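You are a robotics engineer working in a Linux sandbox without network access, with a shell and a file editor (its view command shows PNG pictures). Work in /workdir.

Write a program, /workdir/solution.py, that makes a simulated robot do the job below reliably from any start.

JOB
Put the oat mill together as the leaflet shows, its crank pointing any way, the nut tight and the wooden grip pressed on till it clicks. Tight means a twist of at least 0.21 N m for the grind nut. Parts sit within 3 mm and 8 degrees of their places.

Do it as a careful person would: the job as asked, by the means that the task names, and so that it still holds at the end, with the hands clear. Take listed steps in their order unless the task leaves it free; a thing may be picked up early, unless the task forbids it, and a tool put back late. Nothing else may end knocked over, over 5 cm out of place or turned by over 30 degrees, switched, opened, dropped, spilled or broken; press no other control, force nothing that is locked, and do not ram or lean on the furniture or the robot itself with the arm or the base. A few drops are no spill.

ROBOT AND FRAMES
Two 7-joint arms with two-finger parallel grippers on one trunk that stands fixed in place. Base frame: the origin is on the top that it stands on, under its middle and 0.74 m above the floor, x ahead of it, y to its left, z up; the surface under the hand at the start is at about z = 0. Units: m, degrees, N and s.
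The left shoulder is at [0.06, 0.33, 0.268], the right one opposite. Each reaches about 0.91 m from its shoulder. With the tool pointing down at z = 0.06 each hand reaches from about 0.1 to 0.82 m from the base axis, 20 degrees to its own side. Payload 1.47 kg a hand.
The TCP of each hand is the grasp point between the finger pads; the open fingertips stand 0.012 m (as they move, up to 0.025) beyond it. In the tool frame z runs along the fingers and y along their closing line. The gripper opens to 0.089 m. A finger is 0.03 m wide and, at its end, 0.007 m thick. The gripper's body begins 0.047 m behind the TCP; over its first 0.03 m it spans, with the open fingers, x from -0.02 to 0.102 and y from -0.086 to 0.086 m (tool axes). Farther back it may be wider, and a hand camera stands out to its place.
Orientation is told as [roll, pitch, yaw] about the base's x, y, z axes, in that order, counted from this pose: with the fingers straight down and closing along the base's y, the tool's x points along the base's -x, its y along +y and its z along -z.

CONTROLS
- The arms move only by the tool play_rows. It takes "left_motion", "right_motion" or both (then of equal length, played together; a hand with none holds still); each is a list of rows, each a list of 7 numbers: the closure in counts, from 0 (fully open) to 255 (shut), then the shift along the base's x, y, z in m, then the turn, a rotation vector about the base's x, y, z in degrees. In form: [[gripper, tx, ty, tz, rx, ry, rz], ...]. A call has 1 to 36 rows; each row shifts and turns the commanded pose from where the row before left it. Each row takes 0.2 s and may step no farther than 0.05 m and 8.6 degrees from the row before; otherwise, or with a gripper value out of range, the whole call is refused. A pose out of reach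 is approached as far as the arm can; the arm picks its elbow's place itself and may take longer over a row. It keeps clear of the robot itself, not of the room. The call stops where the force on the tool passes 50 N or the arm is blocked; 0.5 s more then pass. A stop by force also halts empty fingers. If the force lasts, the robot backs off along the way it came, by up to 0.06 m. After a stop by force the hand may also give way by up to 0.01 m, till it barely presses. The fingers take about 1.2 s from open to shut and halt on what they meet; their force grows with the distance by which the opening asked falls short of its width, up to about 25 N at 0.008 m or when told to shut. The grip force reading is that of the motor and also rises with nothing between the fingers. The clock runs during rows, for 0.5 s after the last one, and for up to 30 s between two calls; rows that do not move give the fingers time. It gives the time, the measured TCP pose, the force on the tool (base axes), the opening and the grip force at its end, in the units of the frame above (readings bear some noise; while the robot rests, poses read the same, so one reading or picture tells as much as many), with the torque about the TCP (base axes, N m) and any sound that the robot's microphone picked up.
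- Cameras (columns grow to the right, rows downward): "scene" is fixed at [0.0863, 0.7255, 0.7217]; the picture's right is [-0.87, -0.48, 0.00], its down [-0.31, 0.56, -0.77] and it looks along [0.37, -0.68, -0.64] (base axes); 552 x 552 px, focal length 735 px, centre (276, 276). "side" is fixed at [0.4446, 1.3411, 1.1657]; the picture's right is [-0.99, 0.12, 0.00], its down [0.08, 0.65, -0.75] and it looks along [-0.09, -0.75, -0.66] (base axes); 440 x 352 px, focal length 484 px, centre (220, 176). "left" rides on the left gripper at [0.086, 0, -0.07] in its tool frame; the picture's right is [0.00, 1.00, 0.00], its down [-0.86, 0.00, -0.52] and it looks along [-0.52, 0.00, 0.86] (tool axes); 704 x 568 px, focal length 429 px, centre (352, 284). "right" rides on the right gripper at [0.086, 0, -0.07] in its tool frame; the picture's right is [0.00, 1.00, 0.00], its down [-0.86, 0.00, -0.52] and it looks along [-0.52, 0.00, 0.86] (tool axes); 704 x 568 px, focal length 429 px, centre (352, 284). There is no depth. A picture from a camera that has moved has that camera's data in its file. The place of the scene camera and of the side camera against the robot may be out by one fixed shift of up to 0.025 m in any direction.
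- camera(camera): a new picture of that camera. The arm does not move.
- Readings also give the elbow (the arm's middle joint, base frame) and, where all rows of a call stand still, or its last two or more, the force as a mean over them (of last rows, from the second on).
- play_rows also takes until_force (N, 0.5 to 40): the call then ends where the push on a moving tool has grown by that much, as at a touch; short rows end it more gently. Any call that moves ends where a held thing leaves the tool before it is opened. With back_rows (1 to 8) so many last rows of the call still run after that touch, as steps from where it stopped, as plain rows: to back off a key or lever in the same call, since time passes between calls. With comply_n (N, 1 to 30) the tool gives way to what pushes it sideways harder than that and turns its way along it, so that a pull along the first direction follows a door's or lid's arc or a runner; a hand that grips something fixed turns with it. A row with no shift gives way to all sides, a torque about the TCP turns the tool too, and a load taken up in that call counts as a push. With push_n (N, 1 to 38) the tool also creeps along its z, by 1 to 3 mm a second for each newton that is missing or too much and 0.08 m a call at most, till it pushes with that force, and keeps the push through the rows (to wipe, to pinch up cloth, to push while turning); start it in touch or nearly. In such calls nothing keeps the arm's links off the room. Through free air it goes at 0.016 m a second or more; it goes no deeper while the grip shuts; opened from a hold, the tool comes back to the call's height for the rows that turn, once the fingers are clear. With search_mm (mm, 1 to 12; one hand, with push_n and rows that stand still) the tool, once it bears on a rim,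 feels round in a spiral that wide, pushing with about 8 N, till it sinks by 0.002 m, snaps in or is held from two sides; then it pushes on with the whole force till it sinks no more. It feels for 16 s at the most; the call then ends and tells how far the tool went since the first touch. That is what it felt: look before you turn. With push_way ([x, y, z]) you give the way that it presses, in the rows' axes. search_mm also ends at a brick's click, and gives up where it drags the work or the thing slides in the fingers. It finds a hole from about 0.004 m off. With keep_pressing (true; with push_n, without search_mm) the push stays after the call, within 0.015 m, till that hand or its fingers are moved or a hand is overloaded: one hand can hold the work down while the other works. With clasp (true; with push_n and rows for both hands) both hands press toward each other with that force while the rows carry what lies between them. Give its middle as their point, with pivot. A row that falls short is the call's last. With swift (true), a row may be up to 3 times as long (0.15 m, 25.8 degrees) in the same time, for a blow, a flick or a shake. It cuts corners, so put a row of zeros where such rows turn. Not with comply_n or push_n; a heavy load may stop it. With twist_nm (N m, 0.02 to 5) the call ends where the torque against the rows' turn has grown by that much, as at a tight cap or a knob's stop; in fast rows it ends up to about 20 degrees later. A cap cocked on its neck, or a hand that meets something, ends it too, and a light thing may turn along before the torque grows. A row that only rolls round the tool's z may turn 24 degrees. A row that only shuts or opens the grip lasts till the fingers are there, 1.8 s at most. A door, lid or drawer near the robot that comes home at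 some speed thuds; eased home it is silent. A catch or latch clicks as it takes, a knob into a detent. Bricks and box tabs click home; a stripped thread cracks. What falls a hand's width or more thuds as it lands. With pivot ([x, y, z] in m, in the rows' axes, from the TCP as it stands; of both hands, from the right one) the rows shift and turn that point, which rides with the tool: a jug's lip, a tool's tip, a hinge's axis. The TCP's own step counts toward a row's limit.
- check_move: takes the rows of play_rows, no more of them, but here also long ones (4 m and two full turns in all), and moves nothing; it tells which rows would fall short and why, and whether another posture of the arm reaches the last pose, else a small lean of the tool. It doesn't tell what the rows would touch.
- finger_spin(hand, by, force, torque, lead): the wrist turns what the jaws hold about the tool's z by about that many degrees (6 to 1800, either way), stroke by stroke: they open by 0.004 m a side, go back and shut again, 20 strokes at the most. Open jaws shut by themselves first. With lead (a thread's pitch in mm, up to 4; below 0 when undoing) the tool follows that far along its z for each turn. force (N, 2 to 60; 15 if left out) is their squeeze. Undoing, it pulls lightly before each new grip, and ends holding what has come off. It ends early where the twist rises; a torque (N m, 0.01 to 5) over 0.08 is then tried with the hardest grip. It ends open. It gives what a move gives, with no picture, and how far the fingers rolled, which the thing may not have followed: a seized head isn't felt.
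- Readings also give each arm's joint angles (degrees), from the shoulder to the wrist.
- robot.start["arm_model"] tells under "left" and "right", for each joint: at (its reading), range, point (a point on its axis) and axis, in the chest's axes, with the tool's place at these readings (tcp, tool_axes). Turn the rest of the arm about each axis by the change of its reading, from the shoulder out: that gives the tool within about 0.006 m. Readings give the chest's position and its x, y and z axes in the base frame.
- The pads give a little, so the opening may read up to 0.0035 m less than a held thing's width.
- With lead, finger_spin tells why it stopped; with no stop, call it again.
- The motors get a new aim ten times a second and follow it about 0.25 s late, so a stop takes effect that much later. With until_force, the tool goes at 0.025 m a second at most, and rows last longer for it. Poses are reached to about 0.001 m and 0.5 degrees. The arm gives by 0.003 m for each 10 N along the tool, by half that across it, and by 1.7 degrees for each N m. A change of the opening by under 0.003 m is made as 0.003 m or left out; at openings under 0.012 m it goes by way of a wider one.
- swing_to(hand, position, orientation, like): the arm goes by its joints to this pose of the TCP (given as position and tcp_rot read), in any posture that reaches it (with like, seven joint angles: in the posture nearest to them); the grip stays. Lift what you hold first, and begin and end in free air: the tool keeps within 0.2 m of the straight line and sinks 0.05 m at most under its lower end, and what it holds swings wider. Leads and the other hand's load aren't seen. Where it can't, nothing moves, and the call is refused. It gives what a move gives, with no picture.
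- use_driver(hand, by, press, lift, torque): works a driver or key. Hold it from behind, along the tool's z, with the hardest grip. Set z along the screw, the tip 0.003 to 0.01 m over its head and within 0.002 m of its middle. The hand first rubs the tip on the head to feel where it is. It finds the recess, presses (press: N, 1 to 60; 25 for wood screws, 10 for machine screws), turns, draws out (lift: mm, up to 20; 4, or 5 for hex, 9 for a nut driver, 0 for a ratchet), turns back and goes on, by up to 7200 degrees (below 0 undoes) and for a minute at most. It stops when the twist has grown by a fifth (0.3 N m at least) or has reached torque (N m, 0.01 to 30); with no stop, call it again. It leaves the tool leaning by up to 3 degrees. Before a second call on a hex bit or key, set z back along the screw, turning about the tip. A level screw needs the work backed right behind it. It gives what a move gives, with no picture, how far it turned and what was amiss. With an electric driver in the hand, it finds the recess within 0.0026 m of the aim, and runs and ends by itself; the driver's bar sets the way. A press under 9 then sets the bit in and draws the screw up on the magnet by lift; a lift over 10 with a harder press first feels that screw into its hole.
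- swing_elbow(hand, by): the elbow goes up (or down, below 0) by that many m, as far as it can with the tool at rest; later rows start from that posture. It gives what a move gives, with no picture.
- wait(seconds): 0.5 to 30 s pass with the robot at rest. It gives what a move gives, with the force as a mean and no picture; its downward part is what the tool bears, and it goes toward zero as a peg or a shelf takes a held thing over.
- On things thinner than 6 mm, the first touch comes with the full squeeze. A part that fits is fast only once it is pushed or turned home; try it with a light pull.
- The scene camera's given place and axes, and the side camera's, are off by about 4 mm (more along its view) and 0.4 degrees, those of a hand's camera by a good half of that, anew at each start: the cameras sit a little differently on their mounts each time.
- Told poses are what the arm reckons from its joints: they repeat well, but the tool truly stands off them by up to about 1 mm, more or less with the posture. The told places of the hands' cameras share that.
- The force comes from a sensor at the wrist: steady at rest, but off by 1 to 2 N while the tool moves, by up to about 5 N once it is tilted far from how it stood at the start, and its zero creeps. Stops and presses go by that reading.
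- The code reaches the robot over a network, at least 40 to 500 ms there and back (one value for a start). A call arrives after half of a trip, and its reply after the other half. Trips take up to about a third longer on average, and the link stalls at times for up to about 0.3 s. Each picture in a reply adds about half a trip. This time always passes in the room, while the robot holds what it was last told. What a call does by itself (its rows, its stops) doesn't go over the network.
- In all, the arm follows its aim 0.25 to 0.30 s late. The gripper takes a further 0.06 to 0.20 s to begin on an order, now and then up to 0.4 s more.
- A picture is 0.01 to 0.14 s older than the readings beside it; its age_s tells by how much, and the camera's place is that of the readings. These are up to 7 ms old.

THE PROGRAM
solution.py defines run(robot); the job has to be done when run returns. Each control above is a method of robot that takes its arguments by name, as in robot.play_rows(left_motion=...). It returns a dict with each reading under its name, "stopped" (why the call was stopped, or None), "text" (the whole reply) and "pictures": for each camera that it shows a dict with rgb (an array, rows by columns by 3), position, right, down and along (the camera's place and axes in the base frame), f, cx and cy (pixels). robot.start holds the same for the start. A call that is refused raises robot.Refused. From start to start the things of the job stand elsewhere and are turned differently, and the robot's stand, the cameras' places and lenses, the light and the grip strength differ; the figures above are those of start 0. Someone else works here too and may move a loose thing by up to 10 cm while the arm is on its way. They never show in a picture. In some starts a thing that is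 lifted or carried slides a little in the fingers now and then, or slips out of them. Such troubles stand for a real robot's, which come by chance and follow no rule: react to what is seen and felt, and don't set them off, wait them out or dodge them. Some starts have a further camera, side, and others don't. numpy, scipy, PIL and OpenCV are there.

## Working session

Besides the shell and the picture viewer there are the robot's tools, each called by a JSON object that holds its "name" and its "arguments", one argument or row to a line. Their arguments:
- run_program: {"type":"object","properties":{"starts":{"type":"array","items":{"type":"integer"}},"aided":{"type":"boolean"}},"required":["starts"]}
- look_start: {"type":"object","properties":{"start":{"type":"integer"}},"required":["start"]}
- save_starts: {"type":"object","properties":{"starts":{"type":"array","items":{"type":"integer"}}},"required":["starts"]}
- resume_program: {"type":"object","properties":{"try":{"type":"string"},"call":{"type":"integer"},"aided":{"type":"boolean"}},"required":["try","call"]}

Start 0 reads:
t: 0.0
left_position: [0.4375, 0.1509, 0.2855]
left_tcp_rot: [0.0, 0.0, 0.0]
left_force: [0.0, 0.0, 0.0]
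left_torque: [0.0, 0.0, 0.0]
left_grip_width: 0.0887
left_grip_force: 0.1
left_joint angles: [40.0, -12.0, -13.3, 119.9, -2.9, 71.8, -152.1]
left_elbow: [0.0589, 0.346, 0.5652]
right_position: [0.3623, -0.149, 0.3164]
right_tcp_rot: [-0.1, 0.1, -0.1]
right_force: [0.0, 0.0, 0.0]
right_torque: [0.0, 0.0, 0.0]
right_grip_width: 0.0887
right_grip_force: 0.1
right_joint angles: [62.0, -27.6, -24.6, 125.9, -11.3, 79.8, -137.9]
right_elbow: [0.0351, -0.4228, 0.5499]
chest position: [0.0, -0.0001, 0.2679]
chest axes: [[1.0, 0.0, 0.0], [0.0, 1.0, 0.0], [0.0, 0.0, 1.0]]
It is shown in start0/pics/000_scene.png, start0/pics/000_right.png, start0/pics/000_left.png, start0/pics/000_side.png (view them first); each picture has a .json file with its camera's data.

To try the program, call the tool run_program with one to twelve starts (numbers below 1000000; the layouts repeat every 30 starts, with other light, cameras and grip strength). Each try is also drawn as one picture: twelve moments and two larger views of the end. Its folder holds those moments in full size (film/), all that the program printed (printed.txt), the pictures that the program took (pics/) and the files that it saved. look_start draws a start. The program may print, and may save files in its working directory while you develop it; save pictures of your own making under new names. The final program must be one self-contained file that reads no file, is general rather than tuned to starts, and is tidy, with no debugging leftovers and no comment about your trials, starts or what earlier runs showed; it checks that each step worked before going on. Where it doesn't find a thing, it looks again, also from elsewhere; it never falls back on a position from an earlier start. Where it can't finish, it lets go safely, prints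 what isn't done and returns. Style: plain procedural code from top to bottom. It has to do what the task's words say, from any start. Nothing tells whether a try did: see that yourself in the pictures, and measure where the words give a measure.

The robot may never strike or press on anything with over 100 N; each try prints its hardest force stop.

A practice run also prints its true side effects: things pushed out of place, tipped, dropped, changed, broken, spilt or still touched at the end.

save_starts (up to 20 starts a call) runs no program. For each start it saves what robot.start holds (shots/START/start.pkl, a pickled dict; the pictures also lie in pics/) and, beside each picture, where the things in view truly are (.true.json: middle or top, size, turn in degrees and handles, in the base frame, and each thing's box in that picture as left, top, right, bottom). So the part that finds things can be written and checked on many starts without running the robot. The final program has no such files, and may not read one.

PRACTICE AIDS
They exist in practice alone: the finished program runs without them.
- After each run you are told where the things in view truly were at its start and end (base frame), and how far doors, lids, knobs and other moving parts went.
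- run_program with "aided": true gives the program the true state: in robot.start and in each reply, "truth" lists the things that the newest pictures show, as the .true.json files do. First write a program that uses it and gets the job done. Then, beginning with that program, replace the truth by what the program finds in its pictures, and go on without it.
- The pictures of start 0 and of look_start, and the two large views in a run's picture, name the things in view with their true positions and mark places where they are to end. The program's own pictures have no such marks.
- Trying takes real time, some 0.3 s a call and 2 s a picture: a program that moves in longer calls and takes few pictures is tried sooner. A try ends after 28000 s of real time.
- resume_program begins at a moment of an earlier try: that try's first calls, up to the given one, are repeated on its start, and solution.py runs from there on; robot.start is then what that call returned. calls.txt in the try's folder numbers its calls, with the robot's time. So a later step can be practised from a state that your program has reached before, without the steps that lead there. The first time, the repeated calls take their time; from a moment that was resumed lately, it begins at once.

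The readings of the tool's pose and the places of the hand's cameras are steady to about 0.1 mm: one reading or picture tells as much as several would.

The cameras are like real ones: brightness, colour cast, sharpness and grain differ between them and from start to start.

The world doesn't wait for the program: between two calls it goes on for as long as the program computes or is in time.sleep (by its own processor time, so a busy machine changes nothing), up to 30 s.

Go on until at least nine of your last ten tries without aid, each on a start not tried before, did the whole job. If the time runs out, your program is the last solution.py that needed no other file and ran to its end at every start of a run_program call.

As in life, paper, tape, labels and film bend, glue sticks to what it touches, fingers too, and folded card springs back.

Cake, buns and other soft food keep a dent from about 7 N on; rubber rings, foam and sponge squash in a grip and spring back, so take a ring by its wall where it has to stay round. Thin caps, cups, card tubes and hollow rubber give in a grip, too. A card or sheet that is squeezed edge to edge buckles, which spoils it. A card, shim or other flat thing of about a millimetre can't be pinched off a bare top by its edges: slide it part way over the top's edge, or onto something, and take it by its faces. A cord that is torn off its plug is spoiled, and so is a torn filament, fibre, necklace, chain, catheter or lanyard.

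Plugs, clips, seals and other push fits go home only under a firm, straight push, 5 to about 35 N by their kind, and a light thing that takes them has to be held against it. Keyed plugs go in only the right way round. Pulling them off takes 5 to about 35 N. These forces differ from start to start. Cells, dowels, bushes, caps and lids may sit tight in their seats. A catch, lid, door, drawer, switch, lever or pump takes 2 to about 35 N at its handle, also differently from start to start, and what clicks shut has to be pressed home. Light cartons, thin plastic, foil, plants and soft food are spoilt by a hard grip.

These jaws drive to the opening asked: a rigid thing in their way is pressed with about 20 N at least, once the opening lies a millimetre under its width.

```bash
cd /workdir; ls -laR . | head -50; for f in start0/pics/*.json; do echo $f; cat $f; echo; done; nproc; free -g
```

```text
.:
total 16
drwxr-xr-x  4 agent agent 4096 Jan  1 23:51 .
drwxr-xr-x 22 root  root  4096 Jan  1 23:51 ..
drwxr-xr-x  2 agent agent 4096 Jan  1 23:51 pics
drwxr-xr-x  3 agent agent 4096 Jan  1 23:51 start0

./pics:
total 8
drwxr-xr-x 2 agent agent 4096 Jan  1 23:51 .
drwxr-xr-x 4 agent agent 4096 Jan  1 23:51 ..

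./start0:
total 12
drwxr-xr-x 3 agent agent 4096 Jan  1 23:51 .
drwxr-xr-x 4 agent agent 4096 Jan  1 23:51 ..
drwxr-xr-x 2 agent agent 4096 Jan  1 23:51 pics

./start0/pics:
total 1792
drwxr-xr-x 2 agent agent   4096 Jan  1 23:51 .
drwxr-xr-x 3 agent agent   4096 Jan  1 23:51 ..
-rw-r--r-- 1 agent agent    195 Jan  1  1970 000_left.json
-rw-r--r-- 1 agent agent 476971 Jan  1  1970 000_left.png
-rw-r--r-- 1 agent agent    197 Jan  1  1970 000_right.json
-rw-r--r-- 1 agent agent 564067 Jan  1  1970 000_right.png
-rw-r--r-- 1 agent agent    199 Jan  1  1970 000_scene.json
-rw-r--r-- 1 agent agent 503441 Jan  1  1970 000_scene.png
-rw-r--r-- 1 agent agent    197 Jan  1  1970 000_side.json
-rw-r--r-- 1 agent agent 261515 Jan  1  1970 000_side.png
start0/pics/000_left.json
{"position": [0.3519, 0.1514, 0.3561], "right": [-0.0003, 1.0, -0.0009], "down": [0.8554, 0.0007, 0.518], "along": [0.518, -0.0007, -0.8554], "f": 429.4, "cx": 352.0, "cy": 284.0, "age_s": 0.043}
start0/pics/000_right.json
{"position": [0.2777, -0.149, 0.3858], "right": [0.0027, 1.0, -0.0017], "down": [0.8564, -0.0015, 0.5162], "along": [0.5162, -0.0028, -0.8564], "f": 429.4, "cx": 352.0, "cy": 284.0, "age_s": 0.024}
start0/pics/000_scene.json
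{"position": [0.0863, 0.7255, 0.7217], "right": [-0.8749, -0.4843, 0.0], "down": [-0.3076, 0.5557, -0.7724], "along": [0.3741, -0.6758, -0.6352], "f": 734.8, "cx": 276.0, "cy": 276.0, "age_s": 0.102}
start0/pics/000_side.json
{"position": [0.4446, 1.3411, 1.1657], "right": [-0.9925, 0.1223, 0.0], "down": [0.0803, 0.6519, -0.754], "along": [-0.0922, -0.7484, -0.6568], "f": 483.6, "cx": 220.0, "cy": 176.0, "age_s": 0.057}
2
               total        used        free      shared  buff/cache   available
Mem:               3           0           3           0           0           3
Swap:              0           0           0
```

View /workdir/start0/pics/000_scene.png

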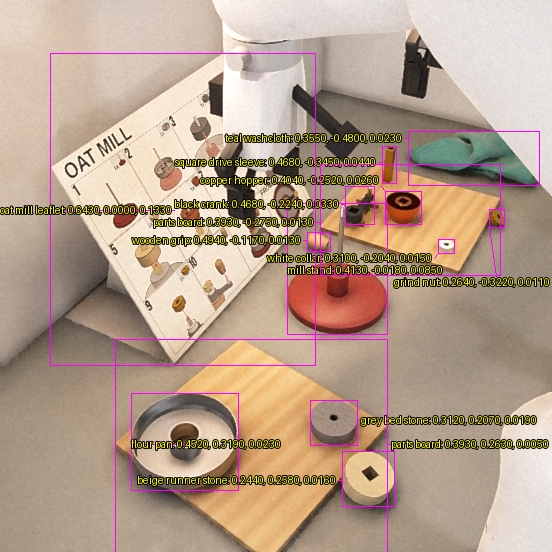

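View /workdir/start0/pics/000_right.png

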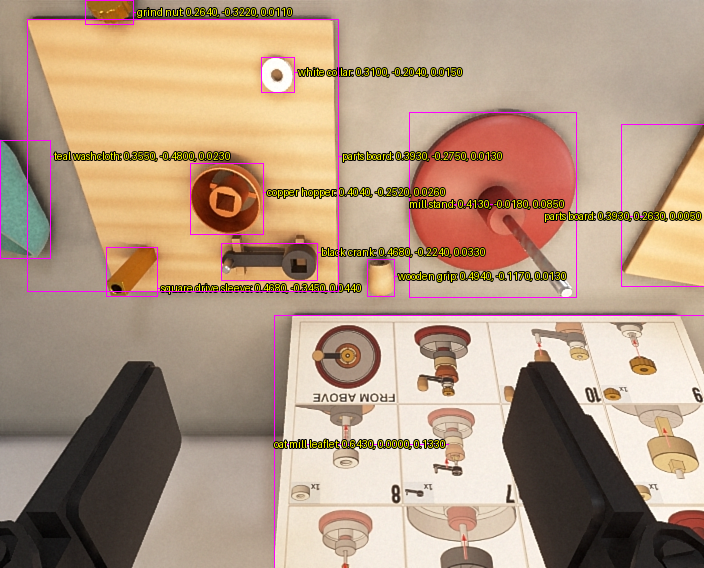

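View /workdir/start0/pics/000_left.png

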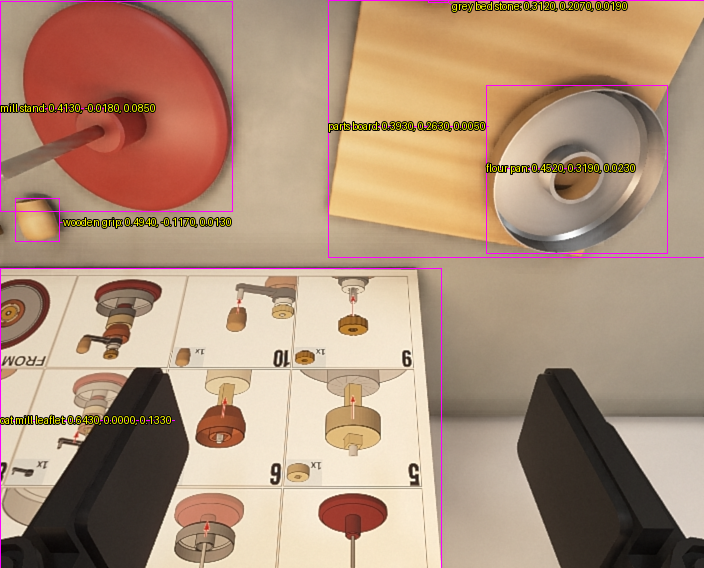

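View /workdir/start0/pics/000_side.png

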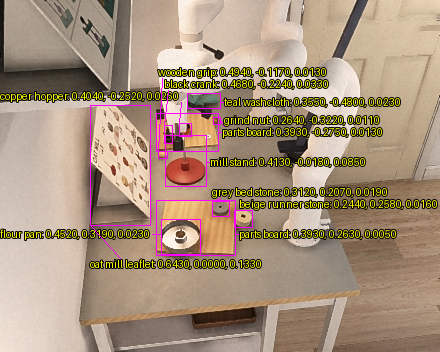

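{"name": "save_starts", "arguments": {
  "starts": [0,1,2,3,4,5,6,7,8,9,10,11,12,13,14,15,16,17,18,19]
}}

```text
shots/0: start.pkl, pics/000_scene.true.json, pics/000_right.true.json, pics/000_left.true.json, pics/000_side.true.json
shots/1: start.pkl, pics/000_scene.true.json, pics/000_right.true.json, pics/000_left.true.json, pics/000_side.true.json
shots/2: start.pkl, pics/000_scene.true.json, pics/000_right.true.json, pics/000_left.true.json, pics/000_side.true.json
shots/3: start.pkl, pics/000_scene.true.json, pics/000_right.true.json, pics/000_left.true.json, pics/000_side.true.json
shots/4: start.pkl, pics/000_scene.true.json, pics/000_right.true.json, pics/000_left.true.json, pics/000_side.true.json
shots/5: start.pkl, pics/000_scene.true.json, pics/000_right.true.json, pics/000_left.true.json, pics/000_side.true.json
shots/6: start.pkl, pics/000_scene.true.json, pics/000_right.true.json, pics/000_left.true.json, pics/000_side.true.json
shots/7: start.pkl, pics/000_scene.true.json, pics/000_right.true.json, pics/000_left.true.json, pics/000_side.true.json
shots/8: start.pkl, pics/000_scene.true.json, pics/000_right.true.json, pics/000_left.true.json, pics/000_side.true.json
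shots/9: start.pkl, pics/000_scene.true.json, pics/000_right.true.json, pics/000_left.true.json, pics/000_side.true.json
shots/10: start.pkl, pics/000_scene.true.json, pics/000_right.true.json, pics/000_left.true.json, pics/000_side.true.json
shots/11: start.pkl, pics/000_scene.true.json, pics/000_right.true.json, pics/000_left.true.json, pics/000_side.true.json
shots/12: start.pkl, pics/000_scene.true.json, pics/000_right.true.json, pics/000_left.true.json, pics/000_side.true.json
shots/13: start.pkl, pics/000_scene.true.json, pics/000_right.true.json, pics/000_left.true.json, pics/000_side.true.json
shots/14: start.pkl, pics/000_scene.true.json, pics/000_right.true.json, pics/000_left.true.json, pics/000_side.true.json
shots/15: start.pkl, pics/000_scene.true.json, pics/000_right.true.json, pics/000_left.true.json, pics/000_side.true.json
shots/16: start.pkl, pics/000_scene.true.json, pics/000_right.true.json, pics/000_left.true.json, pics/000_side.true.json
shots/17: start.pkl, pics/000_scene.true.json, pics/000_right.true.json, pics/000_left.true.json, pics/000_side.true.json
shots/18: start.pkl, pics/000_scene.true.json, pics/000_right.true.json, pics/000_left.true.json, pics/000_side.true.json
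shots/19: start.pkl, pics/000_scene.true.json, pics/000_right.true.json, pics/000_left.true.json, pics/000_side.true.json
```

```bash
cd /workdir; ls -R shots | head -50; python3 -c "import numpy, scipy, cv2, PIL, sys; print(sys.version, numpy.__version__, scipy.__version__, cv2.__version__, PIL.__version__)"; pip list 2>/dev/null
```

```text
shots:
0
1
10
11
12
13
14
15
16
17
18
19
2
3
4
5
6
7
8
9

shots/0:
pics
start.pkl

shots/0/pics:
000_left.json
000_left.png
000_left.true.json
000_right.json
000_right.png
000_right.true.json
000_scene.json
000_scene.png
000_scene.true.json
000_side.json
000_side.png
000_side.true.json

shots/1:
pics
start.pkl

shots/1/pics:
000_left.json
000_left.png
000_left.true.json
000_right.json
000_right.png
3.13.15 (main, Aug  5 2026, 12:25:43) [GCC 15.3.0] 2.3.5 1.16.1 4.12.0 12.3.0
```

{"name": "save_starts", "arguments": {
  "starts": [20,21,22,23,24,25,26,27,28,29]
}}

```text
shots/20: start.pkl, pics/000_scene.true.json, pics/000_right.true.json, pics/000_left.true.json, pics/000_side.true.json
shots/21: start.pkl, pics/000_scene.true.json, pics/000_right.true.json, pics/000_left.true.json, pics/000_side.true.json
shots/22: start.pkl, pics/000_scene.true.json, pics/000_right.true.json, pics/000_left.true.json, pics/000_side.true.json
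shots/23: start.pkl, pics/000_scene.true.json, pics/000_right.true.json, pics/000_left.true.json, pics/000_side.true.json
shots/24: start.pkl, pics/000_scene.true.json, pics/000_right.true.json, pics/000_left.true.json, pics/000_side.true.json
shots/25: start.pkl, pics/000_scene.true.json, pics/000_right.true.json, pics/000_left.true.json, pics/000_side.true.json
shots/26: start.pkl, pics/000_scene.true.json, pics/000_right.true.json, pics/000_left.true.json, pics/000_side.true.json
shots/27: start.pkl, pics/000_scene.true.json, pics/000_right.true.json, pics/000_left.true.json, pics/000_side.true.json
shots/28: start.pkl, pics/000_scene.true.json, pics/000_right.true.json, pics/000_left.true.json, pics/000_side.true.json
shots/29: start.pkl, pics/000_scene.true.json, pics/000_right.true.json, pics/000_left.true.json, pics/000_side.true.json
```

```bash
cd /workdir; cat shots/0/pics/000_scene.true.json; echo; python3 -c "
import pickle
d=pickle.load(open('shots/0/start.pkl','rb'))
for k,v in d.items():
    if k=='pictures':
        for c,p in v.items(): print(c,{a:(b if a!='rgb' else b.shape) for a,b in p.items()})
    else: print(k,v)
"
```

```text
{"time_s": 0.0, "things": [{"name": "mill stand", "centre": [0.413, -0.018, 0.085], "size": [0.148, 0.148, 0.17], "yaw": -164.0, "tilt": 0, "foot_top_z": [0.0, 0.17], "box": [287, 203, 387, 334]}, {"name": "flour pan", "centre": [0.452, 0.319, 0.023], "size": [0.124, 0.124, 0.026], "yaw": -166.0, "tilt": 0, "foot_top_z": [0.01, 0.036], "box": [131, 393, 238, 490]}, {"name": "grey bed stone", "centre": [0.312, 0.207, 0.019], "size": [0.056, 0.056, 0.018], "yaw": -100.0, "tilt": 0, "foot_top_z": [0.01, 0.028], "box": [310, 400, 357, 445]}, {"name": "square drive sleeve", "centre": [0.468, -0.345, 0.044], "size": [0.014, 0.014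, 0.067], "yaw": -90.0, "tilt": 0, "foot_top_z": [0.01, 0.077], "box": [382, 146, 396, 183]}, {"name": "beige runner stone", "centre": [0.244, 0.258, 0.016], "size": [0.056, 0.056, 0.022], "yaw": -24.0, "tilt": 11, "foot_top_z": [-0.001, 0.033], "box": [342, 451, 394, 506]}, {"name": "copper hopper", "centre": [0.404, -0.252, 0.026], "size": [0.058, 0.058, 0.032], "yaw": 166.0, "tilt": 0, "foot_top_z": [0.01, 0.042], "box": [385, 191, 421, 224]}, {"name": "black crank", "centre": [0.468, -0.224, 0.033], "size": [0.09, 0.032, 0.025], "yaw": -90.0, "tilt": 0, "foot_top_z": [0.02, 0.045], "box": [345, 186, 374, 224]}, {"name": "white collar", "centre": [0.31, -0.204, 0.015], "size": [0.024, 0.024, 0.009], "yaw": 120.0, "tilt": 0, "foot_top_z": [0.01, 0.019], "box": [438, 239, 454, 253]}, {"name": "grind nut", "centre": [0.264, -0.322, 0.011], "size": [0.03, 0.03, 0.015], "yaw": 150.0, "tilt": 44, "foot_top_z": [-0.008, 0.03], "box": [489, 209, 504, 227]}, {"name": "wooden grip", "centre": [0.494, -0.117, 0.013], "size": [0.026, 0.026, 0.032], "yaw": 76.0, "tilt": 82, "foot_top_z": [-0.007, 0.032], "box": [307, 232, 330, 251]}, {"name": "parts board", "centre": [0.393, 0.263, 0.005], "size": [0.23, 0.24, 0.01], "yaw": -100.0, "tilt": 0, "foot_top_z": [0.0, 0.01], "box": [115, 339, 387, 552]}, {"name": "oat mill leaflet", "centre": [0.643, 0.0, 0.133], "size": [0.42, 0.193, 0.265], "yaw": -90.0, "tilt": 0, "foot_top_z": [0.0, 0.265], "box": [50, 53, 315, 365]}, {"name": "parts board", "centre": [0.393, -0.275, 0.013], "size": [0.23, 0.24, 0.026], "yaw": -90.0, "tilt": 0, "foot_top_z": [0.0, 0.026], "box": [320, 164, 500, 275]}, {"name": "teal washcloth", "centre": [0.355, -0.48, 0.023], "corners": [[0.46, -0.444, 0.028], [0.237, -0.462, 0.011], [0.226, -0.507, 0.003], [0.463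, -0.502, 0.005]], "top_z": 0.061, "own_corners": [[0.35, -0.489, 0.003], [0.463, -0.502, 0.005], [0.404, -0.533, 0.036], [0.226, -0.507, 0.003]], "lies_open": 0.26, "box": [408, 131, 539, 185]}]}
stopped None
text t: 0.0
left_position: [0.4375, 0.1509, 0.2855]
left_tcp_rot: [0.0, 0.0, 0.0]
left_force: [0.0, 0.0, 0.0]
left_torque: [0.0, 0.0, 0.0]
left_grip_width: 0.0887
left_grip_force: 0.1
left_joint angles: [40.0, -12.0, -13.3, 119.9, -2.9, 71.8, -152.1]
left_elbow: [0.0589, 0.346, 0.5652]
right_position: [0.3623, -0.149, 0.3164]
right_tcp_rot: [-0.1, 0.1, -0.1]
right_force: [0.0, 0.0, 0.0]
right_torque: [0.0, 0.0, 0.0]
right_grip_width: 0.0887
right_grip_force: 0.1
right_joint angles: [62.0, -27.6, -24.6, 125.9, -11.3, 79.8, -137.9]
right_elbow: [0.0351, -0.4228, 0.5499]
chest position: [0.0, -0.0001, 0.2679]
chest axes: [[1.0, 0.0, 0.0], [0.0, 1.0, 0.0], [0.0, 0.0, 1.0]]
t 0.0
left_position [0.4375, 0.1509, 0.2855]
left_tcp_rot [0.0, 0.0, 0.0]
left_force [0.0, 0.0, 0.0]
left_torque [0.0, 0.0, 0.0]
left_grip_width 0.0887
left_grip_force 0.1
left_joint angles [40.0, -12.0, -13.3, 119.9, -2.9, 71.8, -152.1]
left_elbow [0.0589, 0.346, 0.5652]
right_position [0.3623, -0.149, 0.3164]
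right_tcp_rot [-0.1, 0.1, -0.1]
right_force [0.0, 0.0, 0.0]
right_torque [0.0, 0.0, 0.0]
right_grip_width 0.0887
right_grip_force 0.1
right_joint angles [62.0, -27.6, -24.6, 125.9, -11.3, 79.8, -137.9]
right_elbow [0.0351, -0.4228, 0.5499]
chest position [0.0, -0.0001, 0.2679]
chest axes [[1.0, 0.0, 0.0], [0.0, 1.0, 0.0], [0.0, 0.0, 1.0]]
scene {'position': array([0.0863, 0.7255, 0.7217]), 'right': array([-0.8749, -0.4843,  0.    ]), 'down': array([-0.3076,  0.5557, -0.7724]), 'along': array([ 0.3741, -0.6758, -0.6352]), 'f': 734.8, 'cx': 276.0, 'cy': 276.0, 'age_s': 0.102, 'rgb': (552, 552, 3)}
right {'position': array([ 0.2777, -0.149 ,  0.3858]), 'right': array([ 0.0027,  1.    , -0.0017]), 'down': array([ 0.8564, -0.0015,  0.5162]), 'along': array([ 0.5162, -0.0028, -0.8564]), 'f': 429.4, 'cx': 352.0, 'cy': 284.0, 'age_s': 0.024, 'rgb': (568, 704, 3)}
left {'position': array([0.3519, 0.1514, 0.3561]), 'right': array([-3.e-04,  1.e+00, -9.e-04]), 'down': array([8.554e-01, 7.000e-04, 5.180e-01]), 'along': array([ 5.180e-01, -7.000e-04, -8.554e-01]), 'f': 429.4, 'cx': 352.0, 'cy': 284.0, 'age_s': 0.043, 'rgb': (568, 704, 3)}
side {'position': array([0.4446, 1.3411, 1.1657]), 'right': array([-0.9925,  0.1223,  0.    ]), 'down': array([ 0.0803,  0.6519, -0.754 ]), 'along': array([-0.0922, -0.7484, -0.6568]), 'f': 483.6, 'cx': 220.0, 'cy': 176.0, 'age_s': 0.057, 'rgb': (352, 440, 3)}
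arm_model {'left': {'at': [39.96, -12.04, -13.29, 119.88, -2.87, 71.85, -152.13], 'range': [[-175.0, 175.0], [-116.0, 118.0], [-175.0, 175.0], [-3.0, 181.0], [-175.0, 175.0], [-95.0, 178.0], [-175.0, 175.0]], 'point': [[0.06, 0.33, 0.0], [0.06, 0.33, 0.0], [0.0132, 0.3692, 0.2866], [0.0592, 0.3464, 0.2972], [0.3701, 0.1865, 0.2642], [0.3701, 0.1865, 0.2642], [0.4373, 0.151, 0.1672]], 'axis': [[0.0, 0.0, -1.0], [0.6422, 0.7665, 0.0], [0.1598, -0.1339, -0.978], [0.4527, 0.8904, -0.0479], [-0.8402, 0.444, 0.3113], [0.4671, 0.8842, -0.0003], [-0.0001, 0.0004, 1.0]], 'slides': [False, False, False, False, False, False, False], 'tcp': [0.4374, 0.1509, 0.0174], 'tool_axes': [[-1.0, -0.0005, -0.0001], [-0.0005, 1.0, -0.0004], [0.0001, -0.0004, -1.0]]}, 'right': {'at': [62.02, -27.59, -24.61, 125.91, -11.28, 79.83, -137.89], 'range': [[-175.0, 175.0], [-116.0, 118.0], [-175.0, 175.0], [-3.0, 181.0], [-175.0, 175.0], [-95.0, 178.0], [-175.0, 175.0]], 'point': [[0.06, -0.33, 0.0], [0.06, -0.33, 0.0], [-0.0037, -0.4499, 0.2597], [0.0355, -0.4228, 0.2818], [0.3063, -0.1996, 0.2954], [0.3063, -0.1996, 0.2954], [0.3626, -0.1489, 0.1982]], 'axis': [[0.0, 0.0, 1.0], [-0.8831, 0.4691, 0.0], [-0.2173, -0.4091, 0.8863], [-0.6297, 0.7525, 0.1929], [0.7315, 0.658, -0.1787], [-0.6687, 0.7435, 0.0005], [-0.002, -0.0012, -1.0]], 'slides': [False, False, False, False, False, False, False], 'tcp': [0.3623, -0.1491, 0.0484], 'tool_axes': [[-1.0, 0.0025, 0.002], [0.0025, 1.0, -0.0012], [-0.002, -0.0012, -1.0]]}}
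```

```bash
cd /workdir; cat > show_truth.py <<'E'
import json,glob,sys,pickle
for s in range(30):
    th={}
    for c in ['scene','side','left','right']:
        try: d=json.load(open(f'shots/{s}/pics/000_{c}.true.json'))
        except: continue
        for t in d['things']:
            key=t['name']+(('L' if t['centre'][1]>0 else 'R') if t['name']=='parts board' else '')
            th[key]=t
    d=pickle.load(open(f'shots/{s}/start.pkl','rb'))
    print('==',s,list(d['pictures']),d['left_position'],d['right_position'], d['pictures']['scene']['position'], d['pictures']['left']['f'])
    for k,t in th.items():
        print('   ',k,t['centre'],t.get('size'),t.get('yaw'),t.get('tilt'),t.get('foot_top_z'))
E
python3 show_truth.py | head -170
```

```text
== 0 ['scene', 'right', 'left', 'side'] [0.4375, 0.1509, 0.2855] [0.3623, -0.149, 0.3164] [0.0863 0.7255 0.7217] 429.4
    mill stand [0.413, -0.018, 0.085] [0.148, 0.148, 0.17] -164.0 0 [0.0, 0.17]
    flour pan [0.452, 0.319, 0.023] [0.124, 0.124, 0.026] -166.0 0 [0.01, 0.036]
    grey bed stone [0.312, 0.207, 0.019] [0.056, 0.056, 0.018] -100.0 0 [0.01, 0.028]
    square drive sleeve [0.468, -0.345, 0.044] [0.014, 0.014, 0.067] -90.0 0 [0.01, 0.077]
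    beige runner stone [0.244, 0.258, 0.016] [0.056, 0.056, 0.022] -24.0 11 [-0.001, 0.033]
    copper hopper [0.404, -0.252, 0.026] [0.058, 0.058, 0.032] 166.0 0 [0.01, 0.042]
    black crank [0.468, -0.224, 0.033] [0.09, 0.032, 0.025] -90.0 0 [0.02, 0.045]
    white collar [0.31, -0.204, 0.015] [0.024, 0.024, 0.009] 120.0 0 [0.01, 0.019]
    grind nut [0.264, -0.322, 0.011] [0.03, 0.03, 0.015] 150.0 44 [-0.008, 0.03]
    wooden grip [0.494, -0.117, 0.013] [0.026, 0.026, 0.032] 76.0 82 [-0.007, 0.032]
    parts boardL [0.393, 0.263, 0.005] [0.23, 0.24, 0.01] -100.0 0 [0.0, 0.01]
    oat mill leaflet [0.643, 0.0, 0.133] [0.42, 0.193, 0.265] -90.0 0 [0.0, 0.265]
    parts boardR [0.393, -0.275, 0.013] [0.23, 0.24, 0.026] -90.0 0 [0.0, 0.026]
    teal washcloth [0.355, -0.48, 0.023] None None None None
== 1 ['scene', 'right', 'left', 'side'] [0.3597, 0.1548, 0.3397] [0.4189, -0.1972, 0.2675] [-0.3079  0.8332  1.0542] 429.4
    mill stand [0.216, -0.03, 0.085] [0.148, 0.148, 0.17] 72.0 0 [0.0, 0.17]
    flour pan [0.339, 0.374, 0.023] [0.124, 0.124, 0.026] 111.0 0 [0.01, 0.036]
    grey bed stone [0.18, 0.204, 0.019] [0.056, 0.056, 0.018] -13.0 0 [0.01, 0.028]
    square drive sleeve [0.368, -0.345, 0.044] [0.014, 0.014, 0.067] -90.0 0 [0.01, 0.077]
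    beige runner stone [0.198, 0.3, 0.021] [0.056, 0.056, 0.022] -80.0 0 [0.01, 0.032]
    copper hopper [0.288, -0.215, 0.026] [0.058, 0.058, 0.032] -90.0 0 [0.01, 0.042]
    black crank [0.368, -0.224, 0.033] [0.09, 0.032, 0.025] -90.0 0 [0.02, 0.045]
    white collar [0.101, -0.243, 0.005] [0.024, 0.024, 0.009] 102.0 0 [0.0, 0.009]
    grind nut [0.19, -0.276, 0.018] [0.03, 0.03, 0.015] 57.0 0 [0.01, 0.025]
    wooden grip [0.34, -0.424, 0.017] [0.026, 0.026, 0.032] -107.0 131 [-0.007, 0.042]
    oat mill leaflet [0.55, -0.03, 0.133] [0.42, 0.193, 0.265] -90.0 0 [0.0, 0.265]
    parts boardR [0.293, -0.275, 0.013] [0.23, 0.24, 0.026] -90.0 0 [0.0, 0.026]
    parts boardL [0.277, 0.283, 0.005] [0.23, 0.24, 0.01] -80.0 0 [0.0, 0.01]
    teal washcloth [0.255, -0.48, 0.023] None None None None
== 2 ['scene', 'right', 'left', 'side'] [0.3881, 0.0525, 0.2972] [0.4878, -0.3127, 0.2649] [0.4377 0.6419 0.7979] 429.4
    mill stand [0.352, -0.061, 0.085] [0.148, 0.148, 0.17] -49.0 0 [0.0, 0.17]
    flour pan [0.483, 0.261, 0.023] [0.124, 0.124, 0.026] -117.0 0 [0.01, 0.036]
    grey bed stone [0.234, 0.123, 0.009] [0.056, 0.056, 0.018] 103.0 0 [0.0, 0.018]
    square drive sleeve [0.457, -0.453, 0.044] [0.014, 0.014, 0.067] -93.0 0 [0.01, 0.077]
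    beige runner stone [0.28, 0.233, 0.02] [0.056, 0.056, 0.022] -17.0 20 [-0.002, 0.042]
    copper hopper [0.392, -0.337, 0.026] [0.058, 0.058, 0.032] -111.0 0 [0.01, 0.042]
    black crank [0.463, -0.332, 0.033] [0.09, 0.032, 0.025] -93.0 0 [0.02, 0.045]
    white collar [0.311, -0.376, 0.015] [0.024, 0.024, 0.009] -93.0 0 [0.01, 0.019]
    grind nut [0.272, -0.34, 0.018] [0.03, 0.03, 0.015] 82.0 0 [0.01, 0.025]
    wooden grip [0.305, -0.43, 0.023] [0.026, 0.026, 0.032] 26.0 90 [0.01, 0.036]
    parts boardR [0.386, -0.38, 0.013] [0.23, 0.24, 0.026] -93.0 0 [0.0, 0.026]
    oat mill leaflet [0.643, -0.1, 0.133] [0.42, 0.193, 0.265] -90.0 0 [0.0, 0.265]
    parts boardL [0.406, 0.191, 0.005] [0.23, 0.24, 0.01] -89.0 0 [0.0, 0.01]
    teal washcloth [0.355, -0.58, 0.023] None None None None
== 3 ['scene', 'right', 'left', 'side'] [0.4389, 0.146, 0.2729] [0.4073, -0.2188, 0.2773] [-0.337   0.8817  1.5129] 429.4
    mill stand [0.281, -0.06, 0.085] [0.148, 0.148, 0.17] 17.0 0 [0.0, 0.17]
    flour pan [0.451, 0.335, 0.022] [0.124, 0.124, 0.026] -103.0 9 [-0.002, 0.046]
    grey bed stone [0.213, 0.131, 0.016] [0.056, 0.056, 0.018] -128.0 16 [-0.003, 0.036]
    square drive sleeve [0.418, -0.395, 0.044] [0.014, 0.014, 0.067] -90.0 0 [0.01, 0.077]
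    beige runner stone [0.246, 0.233, 0.021] [0.056, 0.056, 0.022] -68.0 0 [0.01, 0.032]
    copper hopper [0.248, -0.43, 0.026] [0.058, 0.058, 0.032] 173.0 0 [0.01, 0.042]
    black crank [0.418, -0.274, 0.033] [0.09, 0.032, 0.025] -90.0 0 [0.02, 0.045]
    white collar [0.183, -0.327, 0.005] [0.024, 0.024, 0.009] -125.0 0 [0.0, 0.009]
    grind nut [0.211, -0.243, 0.009] [0.03, 0.03, 0.015] -106.0 15 [-0.003, 0.022]
    wooden grip [0.347, -0.349, 0.023] [0.026, 0.026, 0.032] 110.0 90 [0.01, 0.036]
    parts boardL [0.348, 0.218, 0.005] [0.23, 0.24, 0.01] -93.0 0 [0.0, 0.01]
    parts boardR [0.343, -0.325, 0.013] [0.23, 0.24, 0.026] -90.0 0 [0.0, 0.026]
    oat mill leaflet [0.601, -0.036, 0.133] [0.42, 0.193, 0.265] -90.0 0 [0.0, 0.265]
    teal washcloth [0.305, -0.53, 0.023] None None None None
== 4 ['scene', 'right', 'left', 'side'] [0.4593, 0.0562, 0.3445] [0.3622, -0.2886, 0.348] [-0.1792 -0.4556  0.8972] 429.4
    mill stand [0.25, -0.053, 0.085] [0.148, 0.148, 0.17] -165.0 0 [0.0, 0.17]
    flour pan [0.455, 0.273, 0.023] [0.124, 0.124, 0.026] 52.0 0 [0.01, 0.036]
    grey bed stone [0.271, 0.168, 0.019] [0.056, 0.056, 0.018] -170.0 0 [0.01, 0.028]
    square drive sleeve [0.418, -0.395, 0.044] [0.014, 0.014, 0.067] -90.0 0 [0.01, 0.077]
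    beige runner stone [0.185, 0.149, 0.011] [0.056, 0.056, 0.022] 95.0 0 [0.0, 0.022]
    copper hopper [0.278, -0.24, 0.026] [0.058, 0.058, 0.032] 108.0 0 [0.01, 0.042]
    black crank [0.418, -0.274, 0.033] [0.09, 0.032, 0.025] -90.0 0 [0.02, 0.045]
    wooden grip [0.482, -0.225, 0.016] [0.026, 0.026, 0.032] -15.0 180 [0.0, 0.033]
    oat mill leaflet [0.593, -0.05, 0.133] [0.42, 0.193, 0.265] -90.0 0 [0.0, 0.265]
    parts boardR [0.343, -0.325, 0.013] [0.23, 0.24, 0.026] -90.0 0 [0.0, 0.026]
    parts boardL [0.352, 0.225, 0.005] [0.23, 0.24, 0.01] -94.0 0 [0.0, 0.01]
    teal washcloth [0.305, -0.53, 0.023] None None None None
== 5 ['scene', 'right', 'left', 'side'] [0.4275, 0.1785, 0.2486] [0.4384, -0.1488, 0.2825] [-0.2293  0.7321  1.1507] 429.4
    mill stand [0.41, -0.021, 0.085] [0.148, 0.148, 0.17] -158.0 0 [0.0, 0.17]
    flour pan [0.459, 0.356, 0.023] [0.124, 0.124, 0.026] -33.0 0 [0.01, 0.036]
    grey bed stone [0.235, 0.23, 0.009] [0.056, 0.056, 0.018] -134.0 0 [0.0, 0.018]
    square drive sleeve [0.468, -0.345, 0.044] [0.014, 0.014, 0.067] -90.0 0 [0.01, 0.077]
    beige runner stone [0.318, 0.318, 0.021] [0.056, 0.056, 0.022] -91.0 0 [0.01, 0.032]
    copper hopper [0.388, -0.215, 0.026] [0.058, 0.058, 0.032] -90.0 0 [0.01, 0.042]
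    black crank [0.468, -0.224, 0.033] [0.09, 0.032, 0.025] -90.0 0 [0.02, 0.045]
    white collar [0.235, -0.227, 0.005] [0.024, 0.024, 0.009] 10.0 0 [0.0, 0.009]
    grind nut [0.262, -0.316, 0.01] [0.03, 0.03, 0.015] 40.0 36 [-0.007, 0.028]
    wooden grip [0.417, -0.353, 0.023] [0.026, 0.026, 0.032] -137.0 90 [0.01, 0.036]
    parts boardL [0.392, 0.286, 0.005] [0.23, 0.24, 0.01] -91.0 0 [0.0, 0.01]
    oat mill leaflet [0.634, 0.017, 0.133] [0.42, 0.193, 0.265] -91.0 0 [0.0, 0.265]
    parts boardR [0.393, -0.275, 0.013] [0.23, 0.24, 0.026] -90.0 0 [0.0, 0.026]
    teal washcloth [0.355, -0.48, 0.023] None None None None
== 6 ['scene', 'right', 'left', 'side'] [0.451, 0.1033, 0.2564] [0.3734, -0.2733, 0.3551] [0.1848 1.0633 0.8475] 429.4
    mill stand [0.35, -0.059, 0.085] [0.148, 0.148, 0.17] -88.0 0 [0.0, 0.17]
    flour pan [0.337, 0.344, 0.023] [0.124, 0.124, 0.026] 96.0 0 [0.01, 0.036]
    grey bed stone [0.209, 0.146, 0.015] [0.056, 0.056, 0.018] 157.0 13 [-0.002, 0.033]
    square drive sleeve [0.418, -0.395, 0.044] [0.014, 0.014, 0.067] -90.0 0 [0.01, 0.077]
    beige runner stone [0.186, 0.23, 0.011] [0.056, 0.056, 0.022] 91.0 0 [0.0, 0.022]
    copper hopper [0.285, -0.236, 0.026] [0.058, 0.058, 0.032] -47.0 0 [0.01, 0.042]
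    black crank [0.418, -0.274, 0.033] [0.09, 0.032, 0.025] -90.0 0 [0.02, 0.045]
    white collar [0.238, -0.353, 0.015] [0.024, 0.024, 0.009] -136.0 0 [0.01, 0.019]
    grind nut [0.211, -0.286, 0.009] [0.03, 0.03, 0.015] -126.0 17 [-0.004, 0.022]
    wooden grip [0.292, -0.372, 0.023] [0.026, 0.026, 0.032] -21.0 90 [0.01, 0.036]
    oat mill leaflet [0.589, -0.074, 0.133] [0.42, 0.193, 0.265] -93.0 0 [0.0, 0.265]
    parts boardL [0.335, 0.242, 0.005] [0.23, 0.24, 0.01] -83.0 0 [0.0, 0.01]
    parts boardR [0.343, -0.325, 0.013] [0.23, 0.24, 0.026] -90.0 0 [0.0, 0.026]
    teal washcloth [0.305, -0.53, 0.023] None None None None
== 7 ['scene', 'right', 'left', 'side'] [0.3626, 0.1482, 0.3267] [0.3734, -0.1185, 0.3106] [0.0422 0.773  0.4309] 429.4
    mill stand [0.436, 0.001, 0.085] [0.148, 0.148, 0.17] -4.0 0 [0.0, 0.17]
    flour pan [0.433, 0.24, 0.023] [0.124, 0.124, 0.026] -170.0 0 [0.01, 0.036]
    grey bed stone [0.241, 0.278, 0.009] [0.056, 0.056, 0.018] 1.0 0 [0.0, 0.018]
    square drive sleeve [0.467, -0.336, 0.044] [0.014, 0.014, 0.067] -82.0 0 [0.01, 0.077]
    beige runner stone [0.318, 0.305, 0.021] [0.056, 0.056, 0.022] -90.0 0 [0.01, 0.032]
    copper hopper [0.298, -0.355, 0.026] [0.058, 0.058, 0.032] -10.0 0 [0.01, 0.042]
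    black crank [0.45, -0.216, 0.033] [0.09, 0.032, 0.025] -82.0 0 [0.02, 0.045]
    white collar [0.298, -0.217, 0.015] [0.024, 0.024, 0.009] -25.0 0 [0.01, 0.019]
    grind nut [0.241, -0.24, 0.008] [0.03, 0.03, 0.015] 77.0 0 [0.0, 0.015]
    wooden grip [0.4, -0.273, 0.023] [0.026, 0.026, 0.032] 85.0 90 [0.01, 0.036]
    parts boardR [0.383, -0.277, 0.013] [0.23, 0.24, 0.026] -82.0 0 [0.0, 0.026]
    parts boardL [0.393, 0.275, 0.005] [0.23, 0.24, 0.01] -90.0 0 [0.0, 0.01]
    oat mill leaflet [0.637, -0.027, 0.133] [0.42, 0.193, 0.265] -90.0 0 [0.0, 0.265]
== 8 ['scene', 'right', 'left', 'side'] [0.4619, 0.0329, 0.3493] [0.4187, -0.4853, 0.2673] [0.3354 0.7249 0.6697] 429.4
    mill stand [0.201, -0.116, 0.085] [0.148, 0.148, 0.17] -153.0 0 [0.0, 0.17]
    flour pan [0.347, 0.276, 0.023] [0.124, 0.124, 0.026] -157.0 0 [0.01, 0.036]
    grey bed stone [0.206, 0.088, 0.019] [0.056, 0.056, 0.018] 137.0 0 [0.01, 0.028]
    square drive sleeve [0.368, -0.445, 0.044] [0.014, 0.014, 0.067] -90.0 0 [0.01, 0.077]
    beige runner stone [0.141, 0.224, 0.011] [0.056, 0.056, 0.022] 131.0 0 [0.0, 0.022]
    copper hopper [0.298, -0.344, 0.026] [0.058, 0.058, 0.032] 51.0 0 [0.01, 0.042]
    black crank [0.368, -0.324, 0.033] [0.09, 0.032, 0.025] -90.0 0 [0.02, 0.045]
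    white collar [0.167, -0.348, 0.011] [0.024, 0.024, 0.009] 41.0 40 [-0.003, 0.025]
    grind nut [0.213, -0.305, 0.018] [0.03, 0.03, 0.015] -90.0 0 [0.01, 0.025]
    wooden grip [0.405, -0.435, 0.023] [0.026, 0.026, 0.032] 46.0 90 [0.01, 0.036]
    teal washcloth [0.255, -0.58, 0.023] None None None None
    parts boardR [0.293, -0.375, 0.013] [0.23, 0.24, 0.026] -90.0 0 [0.0, 0.026]
    oat mill leaflet [0.542, -0.143, 0.133] [0.42, 0.193, 0.265] -88.0 0 [0.0, 0.265]
    parts boardL [0.293, 0.175, 0.005] [0.23, 0.24, 0.01] -90.0 0 [0.0, 0.01]
== 9 ['scene', 'right', 'left', 'side'] [0.3672, 0.1363, 0.3322] [0.4201, -0.1946, 0.3055] [0.1135 0.7179 0.6208] 429.4
    mill stand [0.424, -0.023, 0.085] [0.148, 0.148, 0.17] 163.0 0 [0.0, 0.17]
    flour pan [0.423, 0.235, 0.023] [0.124, 0.124, 0.026] -54.0 0 [0.01, 0.036]
    grey bed stone [0.233, 0.216, 0.009] [0.056, 0.056, 0.018] 125.0 0 [0.0, 0.018]
    square drive sleeve [0.478, -0.337, 0.044] [0.014, 0.014, 0.067] -92.0 0 [0.01, 0.077]
    beige runner stone [0.265, 0.304, 0.019] [0.056, 0.056, 0.022] 86.0 18 [-0.001, 0.038]
    copper hopper [0.36, -0.172, 0.026] [0.058, 0.058, 0.032] -100.0 0 [0.01, 0.042]
    black crank [0.482, -0.216, 0.033] [0.09, 0.032, 0.025] -92.0 0 [0.02, 0.045]
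    white collar [0.172, -0.256, 0.005] [0.024, 0.024, 0.009] -159.0 0 [0.0, 0.009]
    grind nut [0.247, -0.238, 0.008] [0.03, 0.03, 0.015] -41.0 0 [0.0, 0.015]
    wooden grip [0.42, -0.207, 0.023] [0.026, 0.026, 0.032] -168.0 90 [0.01, 0.036]
    parts boardR [0.405, -0.264, 0.013] [0.23, 0.24, 0.026] -92.0 0 [0.0, 0.026]
    parts boardL [0.393, 0.275, 0.005] [0.23, 0.24, 0.01] -90.0 0 [0.0, 0.01]
    oat mill leaflet [0.649, -0.019, 0.133] [0.42, 0.193, 0.265] -90.0 0 [0.0, 0.265]
    teal washcloth [0.355, -0.48, 0.023] None None None None
== 10 ['scene', 'right', 'left', 'side'] [0.4661, 0.2597, 0.3043] [0.3762, -0.1077, 0.345] [0.1649 0.8444 0.6177] 429.4
    mill stand [0.213, 0.055, 0.085] [0.148, 0.148, 0.17] -6.0 0 [0.0, 0.17]
    flour pan [0.342, 0.35, 0.023] [0.124, 0.124, 0.026] 26.0 0 [0.01, 0.036]
    grey bed stone [0.139, 0.222, 0.009] [0.056, 0.056, 0.018] -88.0 0 [0.0, 0.018]
    square drive sleeve [0.368, -0.345, 0.044] [0.014, 0.014, 0.067] -90.0 0 [0.01, 0.077]
    beige runner stone [0.218, 0.305, 0.021] [0.056, 0.056, 0.022] -90.0 0 [0.01, 0.032]
    copper hopper [0.288, -0.215, 0.026] [0.058, 0.058, 0.032] -90.0 0 [0.01, 0.042]
    black crank [0.368, -0.224, 0.033] [0.09, 0.032, 0.025] -90.0 0 [0.02, 0.045]
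    white collar [0.166, -0.288, 0.01] [0.024, 0.024, 0.009] 75.0 37 [-0.002, 0.023]
    grind nut [0.186, -0.207, 0.018] [0.03, 0.03, 0.015] -90.0 0 [0.01, 0.025]
    wooden grip [0.311, -0.333, 0.023] [0.026, 0.026, 0.032] 14.0 90 [0.01, 0.036]
    oat mill leaflet [0.536, -0.054, 0.133] [0.42, 0.193, 0.265] -88.0 0 [0.0, 0.265]
    parts boardL [0.293, 0.275, 0.005] [0.23, 0.24, 0.01] -90.0 0 [0.0, 0.01]
    parts boardR [0.293, -0.275, 0.013] [0.23, 0.24, 0.026] -90.0 0 [0.0, 0.026]
== 11 ['scene', 'right', 'left', 'side'] [0.3857, 0.064, 0.3414] [0.4524, -0.3357, 0.2619] [0.5281 1.014  0.7845] 429.4
    mill stand [0.344, -0.071, 0.085] [0.148, 0.148, 0.17] 96.0 0 [0.0, 0.17]
    flour pan [0.431, 0.265, 0.023] [0.124, 0.124, 0.026] 86.0 0 [0.01, 0.036]
    grey bed stone [0.261, 0.157, 0.019] [0.056, 0.056, 0.018] -123.0 0 [0.01, 0.028]
    square drive sleeve [0.418, -0.397, 0.044] [0.014, 0.014, 0.067] -93.0 0 [0.01, 0.077]
    beige runner stone [0.228, 0.255, 0.021] [0.056, 0.056, 0.022] 42.0 0 [0.01, 0.032]
    copper hopper [0.349, -0.431, 0.026] [0.058, 0.058, 0.032] 107.0 0 [0.01, 0.042]
    black crank [0.425, -0.276, 0.033] [0.09, 0.032, 0.025] -93.0 0 [0.02, 0.045]
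    white collar [0.262, -0.367, 0.015] [0.024, 0.024, 0.009] 103.0 0 [0.01, 0.019]Traceback (most recent call last):
  File "/workdir/show_truth.py", line 13, in <module>
    print('   ',k,t['centre'],t.get('size'),t.get('yaw'),t.get('tilt'),t.get('foot_top_z'))
    ~~~~~^^^^^^^^^^^^^^^^^^^^^^^^^^^^^^^^^^^^^^^^^^^^^^^^^^^^^^^^^^^^^^^^^^^^^^^^^^^^^^^^^^
BrokenPipeError: [Errno 32] Broken pipe
```

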